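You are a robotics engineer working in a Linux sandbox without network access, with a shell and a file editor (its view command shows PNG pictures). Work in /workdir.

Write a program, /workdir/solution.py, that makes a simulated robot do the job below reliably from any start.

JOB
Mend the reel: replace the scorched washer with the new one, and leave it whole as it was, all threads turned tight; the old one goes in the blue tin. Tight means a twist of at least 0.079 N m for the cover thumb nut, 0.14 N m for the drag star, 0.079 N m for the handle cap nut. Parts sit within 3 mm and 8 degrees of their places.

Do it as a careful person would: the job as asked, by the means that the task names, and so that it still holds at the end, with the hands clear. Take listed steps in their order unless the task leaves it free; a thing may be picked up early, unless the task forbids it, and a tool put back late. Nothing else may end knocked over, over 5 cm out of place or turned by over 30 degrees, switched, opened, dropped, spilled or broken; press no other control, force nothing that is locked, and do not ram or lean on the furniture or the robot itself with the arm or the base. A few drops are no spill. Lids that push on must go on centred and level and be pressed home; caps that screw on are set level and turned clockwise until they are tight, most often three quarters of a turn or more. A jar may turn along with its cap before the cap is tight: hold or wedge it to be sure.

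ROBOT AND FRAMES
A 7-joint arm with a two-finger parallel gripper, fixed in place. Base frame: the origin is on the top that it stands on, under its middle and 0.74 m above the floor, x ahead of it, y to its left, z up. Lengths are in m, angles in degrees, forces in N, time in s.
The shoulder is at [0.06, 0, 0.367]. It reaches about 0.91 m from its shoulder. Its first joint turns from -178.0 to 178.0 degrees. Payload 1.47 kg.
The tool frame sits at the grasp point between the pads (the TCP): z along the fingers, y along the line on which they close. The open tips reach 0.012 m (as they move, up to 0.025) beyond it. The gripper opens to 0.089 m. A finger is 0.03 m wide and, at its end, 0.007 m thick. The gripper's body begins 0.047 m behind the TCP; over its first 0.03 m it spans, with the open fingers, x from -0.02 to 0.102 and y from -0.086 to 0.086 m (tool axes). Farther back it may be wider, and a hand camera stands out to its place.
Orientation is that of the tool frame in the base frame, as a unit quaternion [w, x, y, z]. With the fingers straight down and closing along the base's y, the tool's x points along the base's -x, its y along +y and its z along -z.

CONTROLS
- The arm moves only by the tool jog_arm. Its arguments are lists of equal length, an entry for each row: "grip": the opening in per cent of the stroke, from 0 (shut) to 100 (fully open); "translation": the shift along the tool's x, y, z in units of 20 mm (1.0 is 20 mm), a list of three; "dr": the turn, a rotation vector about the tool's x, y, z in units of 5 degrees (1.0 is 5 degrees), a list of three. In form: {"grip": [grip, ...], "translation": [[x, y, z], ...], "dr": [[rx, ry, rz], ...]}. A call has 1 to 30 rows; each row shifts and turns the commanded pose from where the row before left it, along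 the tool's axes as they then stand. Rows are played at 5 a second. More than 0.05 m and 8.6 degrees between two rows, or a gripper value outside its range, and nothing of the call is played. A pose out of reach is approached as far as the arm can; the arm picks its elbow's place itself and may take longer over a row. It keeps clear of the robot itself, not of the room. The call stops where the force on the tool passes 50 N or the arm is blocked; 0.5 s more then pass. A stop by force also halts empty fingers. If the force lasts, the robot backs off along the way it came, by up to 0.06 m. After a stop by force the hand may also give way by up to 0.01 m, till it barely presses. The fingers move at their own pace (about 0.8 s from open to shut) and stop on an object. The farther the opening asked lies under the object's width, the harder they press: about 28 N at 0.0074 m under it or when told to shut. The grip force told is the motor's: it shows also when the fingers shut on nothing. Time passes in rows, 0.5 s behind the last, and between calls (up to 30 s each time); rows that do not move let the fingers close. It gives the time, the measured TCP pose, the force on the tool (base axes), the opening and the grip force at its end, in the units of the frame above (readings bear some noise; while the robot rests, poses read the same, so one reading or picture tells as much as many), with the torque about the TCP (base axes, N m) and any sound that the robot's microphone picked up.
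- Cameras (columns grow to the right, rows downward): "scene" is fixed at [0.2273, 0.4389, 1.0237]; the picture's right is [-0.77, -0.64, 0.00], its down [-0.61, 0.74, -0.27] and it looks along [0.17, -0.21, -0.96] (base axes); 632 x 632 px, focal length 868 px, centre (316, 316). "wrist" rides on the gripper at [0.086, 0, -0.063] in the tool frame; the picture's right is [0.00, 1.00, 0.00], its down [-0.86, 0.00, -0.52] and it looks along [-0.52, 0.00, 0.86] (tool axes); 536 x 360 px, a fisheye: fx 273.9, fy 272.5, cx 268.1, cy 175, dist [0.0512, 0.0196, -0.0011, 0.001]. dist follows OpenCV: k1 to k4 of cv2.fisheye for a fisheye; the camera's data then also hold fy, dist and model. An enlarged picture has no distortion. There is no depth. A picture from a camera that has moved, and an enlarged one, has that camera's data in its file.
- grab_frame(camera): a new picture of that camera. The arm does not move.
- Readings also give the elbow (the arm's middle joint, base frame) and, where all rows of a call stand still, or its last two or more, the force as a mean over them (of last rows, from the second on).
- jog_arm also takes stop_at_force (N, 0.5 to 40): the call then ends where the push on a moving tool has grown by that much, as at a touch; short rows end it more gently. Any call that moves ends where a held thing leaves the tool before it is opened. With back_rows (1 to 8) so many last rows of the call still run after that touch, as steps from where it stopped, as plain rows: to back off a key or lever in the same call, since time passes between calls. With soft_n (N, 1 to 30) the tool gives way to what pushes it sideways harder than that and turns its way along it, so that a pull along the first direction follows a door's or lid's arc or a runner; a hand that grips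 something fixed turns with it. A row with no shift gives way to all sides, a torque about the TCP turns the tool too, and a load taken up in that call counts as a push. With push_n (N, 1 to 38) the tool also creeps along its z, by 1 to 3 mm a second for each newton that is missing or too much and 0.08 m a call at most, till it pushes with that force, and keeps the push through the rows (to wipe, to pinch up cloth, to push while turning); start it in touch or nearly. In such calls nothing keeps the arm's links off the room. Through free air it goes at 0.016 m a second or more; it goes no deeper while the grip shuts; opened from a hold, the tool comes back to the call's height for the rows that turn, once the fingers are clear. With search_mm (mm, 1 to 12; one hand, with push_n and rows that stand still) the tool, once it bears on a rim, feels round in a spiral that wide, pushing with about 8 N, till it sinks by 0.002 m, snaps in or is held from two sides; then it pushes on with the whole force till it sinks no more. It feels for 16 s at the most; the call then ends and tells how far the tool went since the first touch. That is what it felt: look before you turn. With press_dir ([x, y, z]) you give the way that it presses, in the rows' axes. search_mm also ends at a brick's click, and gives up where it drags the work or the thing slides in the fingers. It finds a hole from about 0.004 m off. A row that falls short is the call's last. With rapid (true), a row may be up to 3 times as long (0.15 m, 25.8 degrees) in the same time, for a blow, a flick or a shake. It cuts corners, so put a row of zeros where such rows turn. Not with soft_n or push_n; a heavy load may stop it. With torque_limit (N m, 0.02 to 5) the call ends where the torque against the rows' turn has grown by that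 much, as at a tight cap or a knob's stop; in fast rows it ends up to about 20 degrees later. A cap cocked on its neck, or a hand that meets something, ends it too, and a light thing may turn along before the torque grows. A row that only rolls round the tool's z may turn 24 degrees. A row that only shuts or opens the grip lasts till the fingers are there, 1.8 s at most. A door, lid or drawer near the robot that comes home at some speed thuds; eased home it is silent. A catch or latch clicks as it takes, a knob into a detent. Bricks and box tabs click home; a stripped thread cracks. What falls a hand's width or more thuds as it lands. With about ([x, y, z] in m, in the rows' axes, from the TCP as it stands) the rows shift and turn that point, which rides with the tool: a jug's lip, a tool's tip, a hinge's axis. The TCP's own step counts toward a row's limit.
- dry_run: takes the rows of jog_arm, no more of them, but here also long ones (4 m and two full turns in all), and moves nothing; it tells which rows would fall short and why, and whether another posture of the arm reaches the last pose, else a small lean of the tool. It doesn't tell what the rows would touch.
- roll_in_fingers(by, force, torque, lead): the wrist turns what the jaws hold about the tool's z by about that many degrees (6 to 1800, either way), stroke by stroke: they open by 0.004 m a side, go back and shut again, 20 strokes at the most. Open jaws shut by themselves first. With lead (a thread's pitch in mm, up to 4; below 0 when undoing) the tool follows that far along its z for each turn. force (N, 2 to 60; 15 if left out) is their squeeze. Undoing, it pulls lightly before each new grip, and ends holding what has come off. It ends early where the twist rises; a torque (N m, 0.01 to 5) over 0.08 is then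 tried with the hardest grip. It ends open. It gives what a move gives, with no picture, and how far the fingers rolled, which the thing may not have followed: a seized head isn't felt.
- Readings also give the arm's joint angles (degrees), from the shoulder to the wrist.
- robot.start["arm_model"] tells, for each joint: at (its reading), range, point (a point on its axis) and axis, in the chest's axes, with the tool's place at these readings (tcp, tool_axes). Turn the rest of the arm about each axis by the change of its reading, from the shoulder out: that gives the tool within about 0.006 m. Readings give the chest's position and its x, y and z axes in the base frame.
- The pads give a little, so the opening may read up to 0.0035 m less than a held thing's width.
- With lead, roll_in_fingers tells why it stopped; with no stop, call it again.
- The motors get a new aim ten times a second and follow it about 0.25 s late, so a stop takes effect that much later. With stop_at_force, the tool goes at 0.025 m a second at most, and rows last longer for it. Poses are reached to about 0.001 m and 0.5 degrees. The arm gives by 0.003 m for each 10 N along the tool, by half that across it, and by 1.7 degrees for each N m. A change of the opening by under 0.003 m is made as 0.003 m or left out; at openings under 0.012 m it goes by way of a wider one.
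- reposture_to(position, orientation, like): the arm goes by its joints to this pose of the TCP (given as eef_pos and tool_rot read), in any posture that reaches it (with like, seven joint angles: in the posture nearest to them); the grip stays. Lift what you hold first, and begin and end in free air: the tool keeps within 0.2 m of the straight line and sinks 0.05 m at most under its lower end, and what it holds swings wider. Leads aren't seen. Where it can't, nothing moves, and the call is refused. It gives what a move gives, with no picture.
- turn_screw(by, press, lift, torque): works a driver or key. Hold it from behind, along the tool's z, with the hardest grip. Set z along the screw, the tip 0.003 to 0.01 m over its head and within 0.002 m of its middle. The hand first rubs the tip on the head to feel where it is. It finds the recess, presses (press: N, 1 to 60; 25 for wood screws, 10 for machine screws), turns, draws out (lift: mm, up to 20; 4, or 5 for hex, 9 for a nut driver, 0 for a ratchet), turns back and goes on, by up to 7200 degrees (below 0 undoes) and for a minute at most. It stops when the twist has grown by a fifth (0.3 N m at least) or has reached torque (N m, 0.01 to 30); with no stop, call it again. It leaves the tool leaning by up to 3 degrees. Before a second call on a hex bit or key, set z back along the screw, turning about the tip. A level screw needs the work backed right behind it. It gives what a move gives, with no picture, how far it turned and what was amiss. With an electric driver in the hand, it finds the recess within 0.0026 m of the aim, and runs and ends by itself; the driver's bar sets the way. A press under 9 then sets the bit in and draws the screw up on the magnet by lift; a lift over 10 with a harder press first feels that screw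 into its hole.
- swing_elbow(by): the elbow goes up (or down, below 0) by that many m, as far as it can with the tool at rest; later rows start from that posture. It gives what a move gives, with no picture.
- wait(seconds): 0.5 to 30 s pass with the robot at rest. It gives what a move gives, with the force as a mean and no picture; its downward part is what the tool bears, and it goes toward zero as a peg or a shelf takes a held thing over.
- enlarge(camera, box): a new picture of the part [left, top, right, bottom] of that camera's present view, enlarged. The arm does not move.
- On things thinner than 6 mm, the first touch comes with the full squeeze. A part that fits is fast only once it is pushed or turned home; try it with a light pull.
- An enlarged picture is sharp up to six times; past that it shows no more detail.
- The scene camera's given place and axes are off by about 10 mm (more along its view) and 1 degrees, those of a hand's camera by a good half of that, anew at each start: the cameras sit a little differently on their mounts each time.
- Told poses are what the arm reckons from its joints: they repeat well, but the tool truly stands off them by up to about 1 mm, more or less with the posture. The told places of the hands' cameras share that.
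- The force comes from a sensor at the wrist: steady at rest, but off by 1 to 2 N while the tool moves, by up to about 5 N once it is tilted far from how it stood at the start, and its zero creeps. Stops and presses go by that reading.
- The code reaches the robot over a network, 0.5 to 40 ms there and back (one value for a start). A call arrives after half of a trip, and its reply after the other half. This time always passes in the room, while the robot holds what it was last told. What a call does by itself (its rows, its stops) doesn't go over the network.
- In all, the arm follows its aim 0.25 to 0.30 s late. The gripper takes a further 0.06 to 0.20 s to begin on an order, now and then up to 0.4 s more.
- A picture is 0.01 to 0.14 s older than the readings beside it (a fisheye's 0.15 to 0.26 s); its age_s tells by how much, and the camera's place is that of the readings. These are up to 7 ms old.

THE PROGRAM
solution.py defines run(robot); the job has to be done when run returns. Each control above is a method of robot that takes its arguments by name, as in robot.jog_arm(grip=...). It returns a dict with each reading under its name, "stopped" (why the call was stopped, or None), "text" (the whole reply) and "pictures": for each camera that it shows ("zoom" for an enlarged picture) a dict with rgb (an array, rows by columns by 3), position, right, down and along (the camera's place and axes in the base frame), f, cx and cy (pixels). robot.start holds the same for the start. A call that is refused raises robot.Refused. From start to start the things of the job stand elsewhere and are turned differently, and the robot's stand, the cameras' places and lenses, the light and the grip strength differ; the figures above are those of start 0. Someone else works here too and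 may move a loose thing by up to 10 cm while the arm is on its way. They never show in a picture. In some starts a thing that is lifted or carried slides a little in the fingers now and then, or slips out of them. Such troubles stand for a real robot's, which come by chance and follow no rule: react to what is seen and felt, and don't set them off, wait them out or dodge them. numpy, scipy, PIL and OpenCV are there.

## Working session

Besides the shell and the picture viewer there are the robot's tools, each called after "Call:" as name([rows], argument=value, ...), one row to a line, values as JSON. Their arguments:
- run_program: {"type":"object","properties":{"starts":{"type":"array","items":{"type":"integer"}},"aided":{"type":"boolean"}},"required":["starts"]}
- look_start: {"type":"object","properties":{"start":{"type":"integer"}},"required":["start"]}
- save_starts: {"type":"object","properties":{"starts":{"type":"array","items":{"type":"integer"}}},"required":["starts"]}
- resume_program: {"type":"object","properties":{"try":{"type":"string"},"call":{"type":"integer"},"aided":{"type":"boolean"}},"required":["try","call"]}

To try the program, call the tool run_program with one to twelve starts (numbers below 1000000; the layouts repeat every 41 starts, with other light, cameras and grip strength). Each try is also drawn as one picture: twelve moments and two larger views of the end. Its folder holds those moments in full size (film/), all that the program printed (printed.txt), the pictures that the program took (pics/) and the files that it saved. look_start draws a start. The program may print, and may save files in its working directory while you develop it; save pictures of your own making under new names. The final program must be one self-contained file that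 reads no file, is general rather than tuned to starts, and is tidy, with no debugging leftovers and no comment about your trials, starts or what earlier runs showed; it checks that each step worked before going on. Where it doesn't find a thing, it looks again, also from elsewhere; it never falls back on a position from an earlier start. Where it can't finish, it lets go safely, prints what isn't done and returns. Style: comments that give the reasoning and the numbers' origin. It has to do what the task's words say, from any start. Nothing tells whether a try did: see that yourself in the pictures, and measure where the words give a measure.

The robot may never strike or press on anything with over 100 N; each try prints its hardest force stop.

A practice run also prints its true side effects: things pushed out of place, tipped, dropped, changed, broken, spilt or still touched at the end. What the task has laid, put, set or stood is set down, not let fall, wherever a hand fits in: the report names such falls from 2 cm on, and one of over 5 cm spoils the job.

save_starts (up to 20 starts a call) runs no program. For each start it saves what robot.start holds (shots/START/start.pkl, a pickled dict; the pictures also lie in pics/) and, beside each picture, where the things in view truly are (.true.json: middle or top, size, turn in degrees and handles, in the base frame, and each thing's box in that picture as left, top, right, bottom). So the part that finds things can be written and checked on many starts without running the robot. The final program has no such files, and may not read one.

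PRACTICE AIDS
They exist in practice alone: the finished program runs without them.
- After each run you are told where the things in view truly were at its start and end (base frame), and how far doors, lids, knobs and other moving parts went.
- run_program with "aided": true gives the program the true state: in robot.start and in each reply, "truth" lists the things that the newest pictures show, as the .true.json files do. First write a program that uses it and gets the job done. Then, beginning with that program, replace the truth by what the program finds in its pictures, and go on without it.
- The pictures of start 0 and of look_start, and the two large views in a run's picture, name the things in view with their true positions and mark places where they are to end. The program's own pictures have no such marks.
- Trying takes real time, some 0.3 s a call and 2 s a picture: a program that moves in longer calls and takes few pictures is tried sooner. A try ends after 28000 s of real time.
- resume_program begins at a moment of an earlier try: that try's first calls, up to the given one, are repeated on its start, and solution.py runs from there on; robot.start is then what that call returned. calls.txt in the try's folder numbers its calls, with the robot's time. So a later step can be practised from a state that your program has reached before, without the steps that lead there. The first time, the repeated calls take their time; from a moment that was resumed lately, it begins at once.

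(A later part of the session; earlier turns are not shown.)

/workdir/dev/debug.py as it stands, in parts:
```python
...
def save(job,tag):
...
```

Call:
run_program(starts=[105,106,107,108,109,110,111,112,113,114,115,116])

```text
start 105: the program ran to its end; ended at 1567 s after 752 calls; force stops 0; side effects: none; picture: runs/056_start105/film.png
truly, at the start (base frame, m): new washer middle [0.269, -0.283, 0.033], turned 135.0 degrees; reel side cover middle [0.308, -0.484, 0.103], turned 135.0 degrees; drag sleeve middle [0.289, -0.465, 0.112], turned 135.0 degrees; reel handle middle [0.277, -0.453, 0.159], turned 135.0 degrees; cover thumb nut middle [0.349, -0.474, 0.112], turned 135.0 degrees; cover thumb nut middle [0.298, -0.525, 0.112], turned 135.0 degrees; drag star middle [0.289, -0.465, 0.129], turned 135.0 degrees; handle cap nut middle [0.289, -0.465, 0.151], turned 135.0 degrees; tin top [0.177, -0.191, 0.022], turned 135.0 degrees; blue tin middle [0.177, -0.191, 0.029], turned 135.0 degrees; trolling reel frame middle [0.306, -0.486, 0.086], turned 135.0 degrees; reel project board middle [0.336, -0.456, 0.018], turned 135.0 degrees
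truly, at the end (base frame, m): reel side cover middle [0.308, -0.484, 0.103], turned 132.0 degrees; drag sleeve middle [0.29, -0.465, 0.112], turned 133.0 degrees; reel handle middle [0.278, -0.452, 0.159], turned 133.0 degrees; cover thumb nut middle [0.349, -0.477, 0.112], turned 119.0 degrees; cover thumb nut middle [0.295, -0.525, 0.112], turned 122.0 degrees; drag star middle [0.29, -0.464, 0.129], turned -168.0 degrees; handle cap nut middle [0.29, -0.464, 0.151], turned 100.0 degrees; scorched washer middle [0.175, -0.193, 0.025], turned 136.0 degrees; tin top [0.176, -0.193, 0.022], turned 135.0 degrees; blue tin middle [0.176, -0.193, 0.029], turned 135.0 degrees; trolling reel frame middle [0.306, -0.486, 0.086], turned 132.0 degrees; reel project board middle [0.336, -0.456, 0.018], turned 135.0 degrees
the cover thumb nut slipped out of the fingers
The reel is mended.

start 106: the program ran to its end; ended at 1508 s after 748 calls; force stops 0; side effects: none; picture: runs/056_start106/film.png
truly, at the start (base frame, m): new washer middle [0.283, 0.269, 0.033], turned -135.0 degrees; reel side cover middle [0.484, 0.307, 0.103], turned -135.0 degrees; drag sleeve middle [0.465, 0.288, 0.112], turned -135.0 degrees; reel handle middle [0.453, 0.276, 0.159], turned -135.0 degrees; cover thumb nut middle [0.475, 0.348, 0.112], turned -135.0 degrees; cover thumb nut middle [0.525, 0.298, 0.112], turned -135.0 degrees; drag star middle [0.465, 0.288, 0.129], turned -135.0 degrees; handle cap nut middle [0.465, 0.288, 0.151], turned -135.0 degrees; tin top [0.191, 0.177, 0.022], turned -135.0 degrees; trolling reel frame middle [0.486, 0.306, 0.086], turned -135.0 degrees; blue tin middle [0.191, 0.177, 0.029], turned -135.0 degrees; reel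 project board middle [0.456, 0.336, 0.018], turned -135.0 degrees
truly, at the end (base frame, m): reel side cover middle [0.485, 0.306, 0.102], turned -142.0 degrees; drag sleeve middle [0.464, 0.289, 0.112], turned -143.0 degrees; reel handle middle [0.45, 0.279, 0.159], turned -143.0 degrees; cover thumb nut middle [0.481, 0.348, 0.112], turned -92.0 degrees; cover thumb nut middle [0.524, 0.291, 0.112], turned -153.0 degrees; drag star middle [0.464, 0.29, 0.129], turned 37.0 degrees; handle cap nut middle [0.464, 0.29, 0.151], turned 161.0 degrees; scorched washer middle [0.192, 0.179, 0.025], turned -135.0 degrees; tin top [0.191, 0.177, 0.022], turned -135.0 degrees; blue tin middle [0.191, 0.177, 0.029], turned -135.0 degrees; trolling reel frame middle [0.486, 0.304, 0.086], turned -143.0 degrees; reel project board middle [0.456, 0.335, 0.018], turned -135.0 degrees
the cover thumb nut slipped out of the fingers
The reel is mended.

start 107: the program ran to its end; ended at 1560 s after 759 calls; force stops 0; side effects: none; picture: runs/056_start107/film.png
truly, at the start (base frame, m): new washer middle [0.283, 0.269, 0.033], turned -135.0 degrees; reel side cover middle [0.484, 0.308, 0.103], turned -135.0 degrees; drag sleeve middle [0.465, 0.288, 0.112], turned -135.0 degrees; reel handle middle [0.453, 0.277, 0.159], turned -135.0 degrees; cover thumb nut middle [0.474, 0.349, 0.112], turned -135.0 degrees; cover thumb nut middle [0.525, 0.298, 0.112], turned -135.0 degrees; drag star middle [0.465, 0.288, 0.129], turned -135.0 degrees; handle cap nut middle [0.465, 0.288, 0.151], turned -135.0 degrees; tin top [0.191, 0.177, 0.022], turned -135.0 degrees; blue tin middle [0.191, 0.177, 0.029], turned -135.0 degrees; trolling reel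 frame middle [0.486, 0.306, 0.086], turned -135.0 degrees; reel project board middle [0.456, 0.336, 0.018], turned -135.0 degrees
truly, at the end (base frame, m): reel side cover middle [0.483, 0.307, 0.103], turned -142.0 degrees; reel handle middle [0.448, 0.28, 0.159], turned -143.0 degrees; cover thumb nut middle [0.478, 0.349, 0.112], turned -155.0 degrees; cover thumb nut middle [0.522, 0.292, 0.112], turned -155.0 degrees; drag star middle [0.461, 0.291, 0.129], turned 38.0 degrees; handle cap nut middle [0.461, 0.291, 0.151], turned -126.0 degrees; scorched washer middle [0.191, 0.177, 0.025], turned -135.0 degrees; tin top [0.191, 0.176, 0.022], turned -135.0 degrees; blue tin middle [0.191, 0.176, 0.029], turned -135.0 degrees; trolling reel frame middle [0.484, 0.306, 0.086], turned -142.0 degrees; reel project board middle [0.456, 0.336, 0.018], turned -135.0 degrees
the cover slipped out of the fingers
The reel is mended.

start 108: the program ran to its end; ended at 1453 s after 719 calls; force stops 0; side effects: none; picture: runs/056_start108/film.png
truly, at the start (base frame, m): new washer middle [0.283, 0.269, 0.033], turned -135.0 degrees; reel side cover middle [0.484, 0.307, 0.103], turned -135.0 degrees; reel handle middle [0.453, 0.276, 0.159], turned -135.0 degrees; cover thumb nut middle [0.475, 0.348, 0.112], turned -135.0 degrees; cover thumb nut middle [0.525, 0.298, 0.112], turned -135.0 degrees; drag star middle [0.465, 0.288, 0.129], turned -135.0 degrees; handle cap nut middle [0.465, 0.288, 0.151], turned -135.0 degrees; tin top [0.191, 0.177, 0.022], turned -135.0 degrees; trolling reel frame middle [0.486, 0.306, 0.086], turned -135.0 degrees; blue tin middle [0.191, 0.177, 0.029], turned -135.0 degrees; reel project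 board middle [0.456, 0.336, 0.018], turned -135.0 degrees
truly, at the end (base frame, m): reel side cover middle [0.485, 0.307, 0.102], turned -142.0 degrees; drag sleeve middle [0.464, 0.29, 0.112], turned -155.0 degrees; reel handle middle [0.45, 0.28, 0.159], turned -143.0 degrees; cover thumb nut middle [0.48, 0.349, 0.112], turned -156.0 degrees; cover thumb nut middle [0.524, 0.292, 0.112], turned -152.0 degrees; drag star middle [0.463, 0.29, 0.129], turned 38.0 degrees; handle cap nut middle [0.463, 0.29, 0.151], turned -169.0 degrees; scorched washer middle [0.191, 0.179, 0.025], turned -134.0 degrees; tin top [0.191, 0.177, 0.022], turned -135.0 degrees; blue tin middle [0.191, 0.177, 0.029], turned -135.0 degrees; trolling reel frame middle [0.486, 0.305, 0.086], turned -142.0 degrees; reel project board middle [0.456, 0.336, 0.018], turned -135.0 degrees
The reel is mended.

start 109: the program ran to its end; ended at 1494 s after 743 calls; force stops 0; side effects: none; picture: runs/056_start109/film.png
truly, at the start (base frame, m): new washer middle [0.269, -0.283, 0.033], turned 135.0 degrees; reel side cover middle [0.308, -0.484, 0.103], turned 135.0 degrees; reel handle middle [0.277, -0.453, 0.159], turned 135.0 degrees; cover thumb nut middle [0.349, -0.474, 0.112], turned 135.0 degrees; cover thumb nut middle [0.298, -0.525, 0.112], turned 135.0 degrees; drag star middle [0.289, -0.465, 0.129], turned 135.0 degrees; handle cap nut middle [0.289, -0.465, 0.151], turned 135.0 degrees; tin top [0.177, -0.191, 0.022], turned 135.0 degrees; trolling reel frame middle [0.306, -0.486, 0.086], turned 135.0 degrees; blue tin middle [0.177, -0.191, 0.029], turned 135.0 degrees; reel project board middle [0.336, -0.456, 0.018], turned 135.0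 degrees
truly, at the end (base frame, m): reel side cover middle [0.309, -0.485, 0.102], turned 126.0 degrees; reel handle middle [0.283, -0.449, 0.159], turned 127.0 degrees; cover thumb nut middle [0.351, -0.481, 0.112], turned 118.0 degrees; cover thumb nut middle [0.293, -0.523, 0.112], turned 116.0 degrees; drag star middle [0.293, -0.463, 0.129], turned -53.0 degrees; handle cap nut middle [0.293, -0.463, 0.151], turned 105.0 degrees; scorched washer middle [0.178, -0.192, 0.025], turned 135.0 degrees; tin top [0.178, -0.191, 0.022], turned 135.0 degrees; blue tin middle [0.178, -0.191, 0.029], turned 135.0 degrees; trolling reel frame middle [0.307, -0.486, 0.086], turned 126.0 degrees; reel project board middle [0.337, -0.456, 0.018], turned 135.0 degrees
The reel is mended.

start 110: the program ran to its end; ended at 1450 s after 707 calls; force stops 0; side effects: none; picture: runs/056_start110/film.png
truly, at the start (base frame, m): new washer middle [0.247, 0.304, 0.033], turned -135.0 degrees; reel side cover middle [0.449, 0.343, 0.103], turned -135.0 degrees; reel handle middle [0.418, 0.312, 0.159], turned -135.0 degrees; cover thumb nut middle [0.439, 0.384, 0.112], turned -135.0 degrees; cover thumb nut middle [0.49, 0.333, 0.112], turned -135.0 degrees; drag star middle [0.43, 0.324, 0.129], turned -135.0 degrees; handle cap nut middle [0.43, 0.324, 0.151], turned -135.0 degrees; tin top [0.156, 0.212, 0.022], turned -135.0 degrees; reel leaflet middle [0.627, 0.117, 0.133], turned -128.0 degrees; trolling reel frame middle [0.45, 0.342, 0.086], turned -135.0 degrees; reel project board middle [0.421, 0.371, 0.018], turned -135.0 degrees
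truly, at the end (base frame, m): reel side cover middle [0.45, 0.343, 0.103], turned -138.0 degrees; reel handle middle [0.418, 0.313, 0.159], turned -138.0 degrees; cover thumb nut middle [0.442, 0.384, 0.112], turned -151.0 degrees; cover thumb nut middle [0.491, 0.331, 0.112], turned -148.0 degrees; drag star middle [0.43, 0.325, 0.129], turned 43.0 degrees; handle cap nut middle [0.43, 0.325, 0.151], turned -94.0 degrees; scorched washer middle [0.164, 0.22, 0.025], turned -135.0 degrees; tin top [0.156, 0.212, 0.022], turned -135.0 degrees; blue tin middle [0.156, 0.212, 0.029], turned -135.0 degrees; trolling reel frame middle [0.451, 0.341, 0.086], turned -138.0 degrees; reel project board middle [0.421, 0.371, 0.018], turned -135.0 degrees
The reel is mended.

start 111: the program ran to its end; ended at 1466 s after 715 calls; force stops 0; side effects: none; picture: runs/056_start111/film.png
truly, at the start (base frame, m): new washer middle [0.269, -0.283, 0.033], turned 135.0 degrees; reel side cover middle [0.308, -0.484, 0.103], turned 135.0 degrees; drag sleeve middle [0.289, -0.465, 0.112], turned 135.0 degrees; reel handle middle [0.277, -0.453, 0.159], turned 135.0 degrees; cover thumb nut middle [0.349, -0.474, 0.112], turned 135.0 degrees; cover thumb nut middle [0.298, -0.525, 0.112], turned 135.0 degrees; drag star middle [0.289, -0.465, 0.129], turned 135.0 degrees; handle cap nut middle [0.289, -0.465, 0.151], turned 135.0 degrees; tin top [0.177, -0.191, 0.022], turned 135.0 degrees; blue tin middle [0.177, -0.191, 0.029], turned 135.0 degrees; trolling reel frame middle [0.306, -0.486, 0.086], turned 135.0 degrees; reel project board middle [0.336, -0.456, 0.018], turned 135.0 degrees
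truly, at the end (base frame, m): reel side cover middle [0.308, -0.485, 0.102], turned 124.0 degrees; drag sleeve middle [0.293, -0.463, 0.112], turned 122.0 degrees; reel handle middle [0.284, -0.449, 0.159], turned 124.0 degrees; cover thumb nut middle [0.35, -0.483, 0.112], turned 102.0 degrees; cover thumb nut middle [0.29, -0.523, 0.112], turned 116.0 degrees; drag star middle [0.293, -0.463, 0.129], turned -56.0 degrees; handle cap nut middle [0.293, -0.463, 0.151], turned 142.0 degrees; scorched washer middle [0.177, -0.193, 0.025], turned 135.0 degrees; tin top [0.177, -0.192, 0.022], turned 135.0 degrees; blue tin middle [0.177, -0.192, 0.029], turned 135.0 degrees; trolling reel frame middle [0.306, -0.486, 0.086], turned 124.0 degrees; reel project board middle [0.336, -0.456, 0.018], turned 135.0 degrees
The reel is mended.

start 112: the program ran to its end; ended at 1602 s after 786 calls; force stops 0; side effects: none; picture: runs/056_start112/film.png
truly, at the start (base frame, m): new washer middle [0.269, -0.283, 0.033], turned 135.0 degrees; reel side cover middle [0.308, -0.484, 0.103], turned 135.0 degrees; drag sleeve middle [0.289, -0.465, 0.112], turned 135.0 degrees; reel handle middle [0.277, -0.453, 0.159], turned 135.0 degrees; cover thumb nut middle [0.349, -0.474, 0.112], turned 135.0 degrees; cover thumb nut middle [0.298, -0.525, 0.112], turned 135.0 degrees; drag star middle [0.289, -0.465, 0.129], turned 135.0 degrees; handle cap nut middle [0.289, -0.465, 0.151], turned 135.0 degrees; tin top [0.177, -0.191, 0.022], turned 135.0 degrees; trolling reel frame middle [0.306, -0.486, 0.086], turned 135.0 degrees; reel project board middle [0.336, -0.456, 0.018], turned 135.0 degrees; blue tin middle [0.177, -0.191, 0.029],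 turned 135.0 degrees
truly, at the end (base frame, m): reel side cover middle [0.308, -0.483, 0.103], turned 127.0 degrees; drag sleeve middle [0.291, -0.462, 0.112], turned 125.0 degrees; reel handle middle [0.282, -0.447, 0.159], turned 126.0 degrees; cover thumb nut middle [0.35, -0.479, 0.112], turned -62.0 degrees; cover thumb nut middle [0.292, -0.522, 0.112], turned 114.0 degrees; drag star middle [0.291, -0.461, 0.129], turned 6.0 degrees; handle cap nut middle [0.291, -0.461, 0.151], turned 71.0 degrees; scorched washer middle [0.178, -0.19, 0.025], turned 144.0 degrees; tin top [0.177, -0.19, 0.022], turned 135.0 degrees; blue tin middle [0.177, -0.19, 0.029], turned 135.0 degrees; trolling reel frame middle [0.306, -0.484, 0.086], turned 127.0 degrees; reel project board middle [0.336, -0.455, 0.018], turned 135.0 degrees
the drag star slipped out of the fingers
The reel is mended.

start 113: the program ran to its end; ended at 1476 s after 745 calls; force stops 0; side effects: none; picture: runs/056_start113/film.png
truly, at the start (base frame, m): new washer middle [0.269, -0.283, 0.033], turned 135.0 degrees; reel side cover middle [0.308, -0.484, 0.103], turned 135.0 degrees; drag sleeve middle [0.289, -0.465, 0.112], turned 135.0 degrees; reel handle middle [0.277, -0.453, 0.159], turned 135.0 degrees; cover thumb nut middle [0.349, -0.474, 0.112], turned 135.0 degrees; cover thumb nut middle [0.298, -0.525, 0.112], turned 135.0 degrees; drag star middle [0.289, -0.465, 0.129], turned 135.0 degrees; handle cap nut middle [0.289, -0.465, 0.151], turned 135.0 degrees; tin top [0.177, -0.191, 0.022], turned 135.0 degrees; blue fishing t-shirt middle [-0.222, -0.28, 0.035], its own corners (two of the hem, then the upper outer ends) [[-0.168, -0.34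, 0.002], [-0.235, -0.3, 0.001], [-0.164, -0.199, 0.001], [-0.231, -0.375, 0.003]], the middle of its top edge [-0.25, -0.178, 0.002], 17% lying open
truly, at the end (base frame, m): reel side cover middle [0.308, -0.486, 0.103], turned 140.0 degrees; drag sleeve middle [0.287, -0.469, 0.112], turned 139.0 degrees; reel handle middle [0.274, -0.458, 0.159], turned 140.0 degrees; cover thumb nut middle [0.348, -0.472, 0.112], turned 131.0 degrees; cover thumb nut middle [0.302, -0.528, 0.112], turned 128.0 degrees; drag star middle [0.287, -0.469, 0.129], turned -41.0 degrees; handle cap nut middle [0.287, -0.469, 0.151], turned 119.0 degrees; scorched washer middle [0.178, -0.193, 0.025], turned 135.0 degrees; tin top [0.177, -0.191, 0.022], turned 135.0 degrees; blue tin middle [0.177, -0.191, 0.029], turned 135.0 degrees; trolling reel frame middle [0.307, -0.487, 0.086], turned 140.0 degrees; reel project board middle [0.336, -0.457, 0.018], turned 135.0 degrees
The reel is mended.

start 114: the program ran to its end; ended at 1461 s after 716 calls; force stops 0; side effects: none; picture: runs/056_start114/film.png
truly, at the start (base frame, m): new washer middle [0.269, -0.283, 0.033], turned 135.0 degrees; reel side cover middle [0.308, -0.484, 0.103], turned 135.0 degrees; drag sleeve middle [0.289, -0.465, 0.112], turned 135.0 degrees; reel handle middle [0.277, -0.453, 0.159], turned 135.0 degrees; cover thumb nut middle [0.349, -0.474, 0.112], turned 135.0 degrees; cover thumb nut middle [0.298, -0.525, 0.112], turned 135.0 degrees; drag star middle [0.289, -0.465, 0.129], turned 135.0 degrees; handle cap nut middle [0.289, -0.465, 0.151], turned 135.0 degrees; tin top [0.177, -0.191, 0.022], turned 135.0 degrees; reel leaflet middle [0.049, -0.608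, 0.133], turned 130.0 degrees; trolling reel frame middle [0.306, -0.486, 0.086], turned 135.0 degrees; reel project board middle [0.336, -0.456, 0.018], turned 135.0 degrees; blue tin middle [0.177, -0.191, 0.029], turned 135.0 degrees
truly, at the end (base frame, m): reel side cover middle [0.308, -0.486, 0.103], turned 134.0 degrees; drag sleeve middle [0.289, -0.466, 0.112], turned 134.0 degrees; reel handle middle [0.278, -0.454, 0.159], turned 133.0 degrees; cover thumb nut middle [0.349, -0.477, 0.112], turned 121.0 degrees; cover thumb nut middle [0.297, -0.526, 0.112], turned 121.0 degrees; drag star middle [0.289, -0.466, 0.129], turned -47.0 degrees; handle cap nut middle [0.289, -0.466, 0.151], turned 114.0 degrees; scorched washer middle [0.177, -0.192, 0.025], turned 134.0 degrees; tin top [0.177, -0.191, 0.022], turned 135.0 degrees; blue tin middle [0.177, -0.191, 0.029], turned 135.0 degrees; trolling reel frame middle [0.307, -0.487, 0.086], turned 133.0 degrees; reel project board middle [0.336, -0.456, 0.018], turned 135.0 degrees; reel leaflet middle [0.049, -0.608, 0.133], turned 130.0 degrees
The reel is mended.

start 115: the program ran to its end; ended at 1481 s after 735 calls; force stops 0; side effects: none; picture: runs/056_start115/film.png
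truly, at the start (base frame, m): new washer middle [0.283, 0.269, 0.033], turned -135.0 degrees; reel side cover middle [0.484, 0.307, 0.103], turned -135.0 degrees; drag sleeve middle [0.465, 0.288, 0.112], turned -135.0 degrees; reel handle middle [0.453, 0.276, 0.159], turned -135.0 degrees; cover thumb nut middle [0.475, 0.348, 0.112], turned -135.0 degrees; cover thumb nut middle [0.525, 0.298, 0.112], turned -135.0 degrees; drag star middle [0.465, 0.288, 0.129], turned -135.0 degrees; handle cap nut middle [0.465, 0.288, 0.151], turned -135.0 degrees; tin top [0.191, 0.177, 0.022], turned -135.0 degrees; trolling reel frame middle [0.486, 0.306, 0.086], turned -135.0 degrees; reel project board middle [0.456, 0.336, 0.018], turned -135.0 degrees; blue tin middle [0.191, 0.177, 0.029], turned -135.0 degrees; reel leaflet middle [0.684, 0.108, 0.133], turned -141.0 degrees
truly, at the end (base frame, m): reel side cover middle [0.486, 0.308, 0.103], turned -134.0 degrees; drag sleeve middle [0.467, 0.288, 0.112], turned -132.0 degrees; reel handle middle [0.455, 0.276, 0.159], turned -131.0 degrees; cover thumb nut middle [0.475, 0.349, 0.112], turned -141.0 degrees; drag star middle [0.467, 0.289, 0.129], turned 46.0 degrees; handle cap nut middle [0.467, 0.289, 0.151], turned -84.0 degrees; scorched washer middle [0.192, 0.179, 0.025], turned -135.0 degrees; tin top [0.191, 0.177, 0.022], turned -135.0 degrees; blue tin middle [0.191, 0.177, 0.029], turned -135.0 degrees; trolling reel frame middle [0.487, 0.307, 0.086], turned -134.0 degrees; reel project board middle [0.457, 0.336, 0.018], turned -135.0 degrees
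the cover slipped out of the fingers
The reel is mended.

start 116: the program ran to its end; ended at 1454 s after 731 calls; force stops 0; side effects: none; picture: runs/056_start116/film.png
truly, at the start (base frame, m): new washer middle [0.34, 0.04, 0.033], turned 180.0 degrees; reel side cover middle [0.51, -0.075, 0.103], turned 180.0 degrees; drag sleeve middle [0.483, -0.075, 0.112], turned -180.0 degrees; reel handle middle [0.466, -0.075, 0.159], turned 180.0 degrees; cover thumb nut middle [0.532, -0.039, 0.112], turned 180.0 degrees; cover thumb nut middle [0.532, -0.111, 0.112], turned 180.0 degrees; drag star middle [0.483, -0.075, 0.129], turned 180.0 degrees; handle cap nut middle [0.483, -0.075, 0.151], turned 180.0 degrees; tin top [0.21, 0.04, 0.022], turned -180.0 degrees; reel leaflet middle [0.583, -0.34, 0.133], turned -178.0 degrees; trolling reel frame middle [0.51, -0.077, 0.086], turned 180.0 degrees; reel project board middle [0.51, -0.035, 0.018], turned -180.0 degrees
truly, at the end (base frame, m): reel side cover middle [0.512, -0.077, 0.103], turned -173.0 degrees; drag sleeve middle [0.485, -0.08, 0.112], turned -173.0 degrees; reel handle middle [0.468, -0.082, 0.159], turned -173.0 degrees; cover thumb nut middle [0.529, -0.038, 0.112], turned 176.0 degrees; cover thumb nut middle [0.538, -0.109, 0.112], turned 176.0 degrees; drag star middle [0.485, -0.079, 0.129], turned 6.0 degrees; handle cap nut middle [0.485, -0.079, 0.151], turned 164.0 degrees; scorched washer middle [0.212, 0.04, 0.025], turned -180.0 degrees; tin top [0.211, 0.04, 0.022], turned 180.0 degrees; blue tin middle [0.211, 0.04, 0.029], turned 180.0 degrees; trolling reel frame middle [0.512, -0.078, 0.086], turned -173.0 degrees; reel project board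 middle [0.511, -0.035, 0.018], turned -180.0 degrees
The reel is mended.
```

```bash
cd /workdir && python3 - <<'EOF'
import glob
from PIL import Image, ImageDraw
S=215; M=Image.new('RGB',(6*S,4*S))
for i,s in enumerate(range(105,117)):
    p=sorted(glob.glob(f'runs/056_start{s}/pics/*_zoom.png'),key=lambda f:int(f.split('/')[-1].split('_')[0]))
    for k,f in enumerate((p[-5],p[-1])):
        im=Image.open(f).convert('RGB').resize((S,S)); ImageDraw.Draw(im).text((3,3),str(s),fill=(255,255,0))
        M.paste(im,((i%6)*S,(2*(i//6)+k)*S))
M.save('tmp/ends.png')
EOF
cmp solution.py runs/056_start116/solution.py && echo same; cat runs/056_start1*/printed.txt | sort | uniq -c; cat runs/052_start{9,1}*/printed.txt | sort | uniq -c; grep -l slipped runs/052_*/printed.txt runs/056_*/printed.txt | wc -l; grep -l "no longer" runs/052_*/printed.txt runs/056_*/printed.txt | wc -l
```

```text
same
     12 The reel is mended.
      2 the cover slipped out of the fingers
      2 the cover thumb nut slipped out of the fingers
      1 the drag star slipped out of the fingers
     11 The reel is mended.
      1 the cover has slid in the fingers
      2 the cover is no longer where it was
      1 the cover thumb nut had to be moved to make room for the fingers
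      2 the cover thumb nut is no longer where it was
      2 the drag star slipped out of the fingers
      1 the handle fell back on its post
      3 the handle slipped out of the fingers
      1 the scorched washer fell back on its post
      1 the scorched washer slipped out of the fingers
10
4
```

View /workdir/tmp/ends.png

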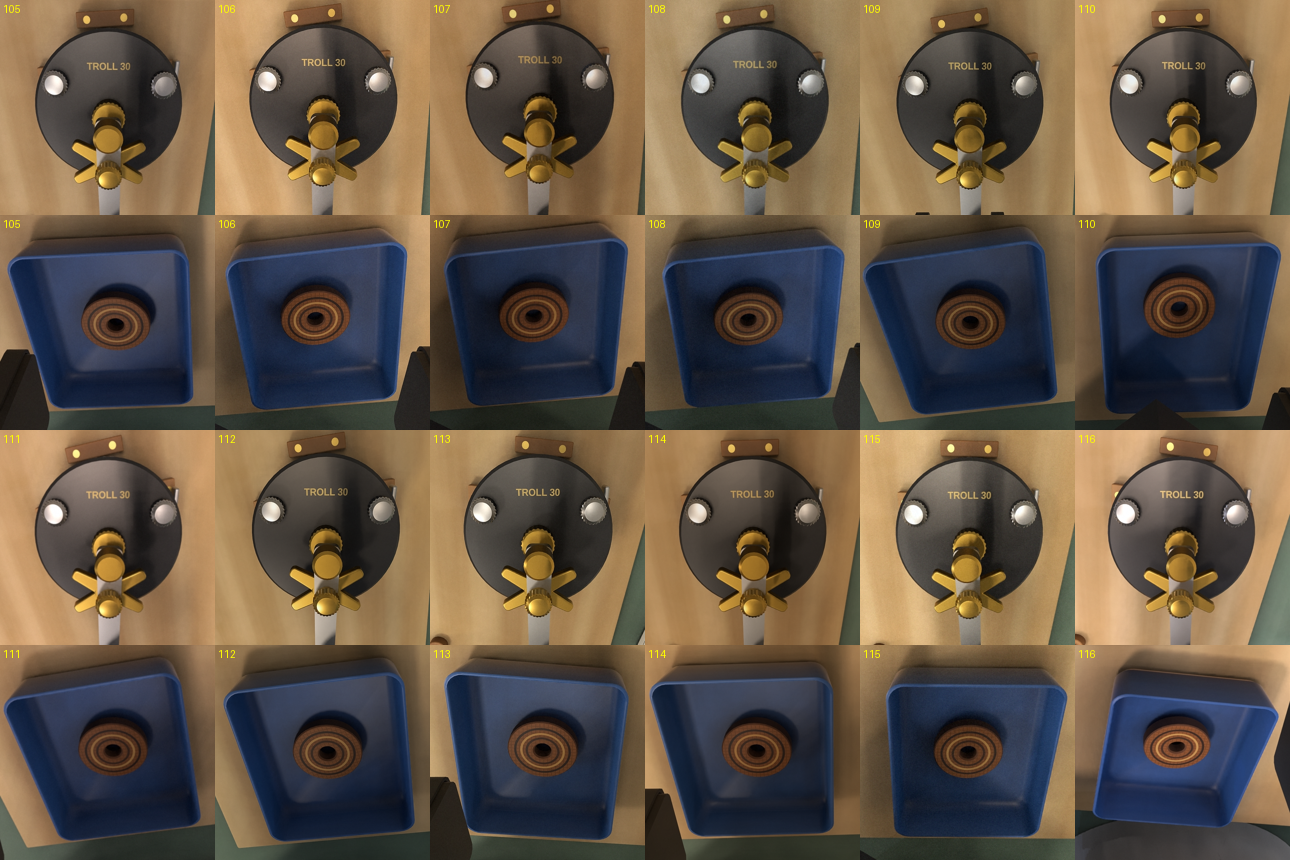

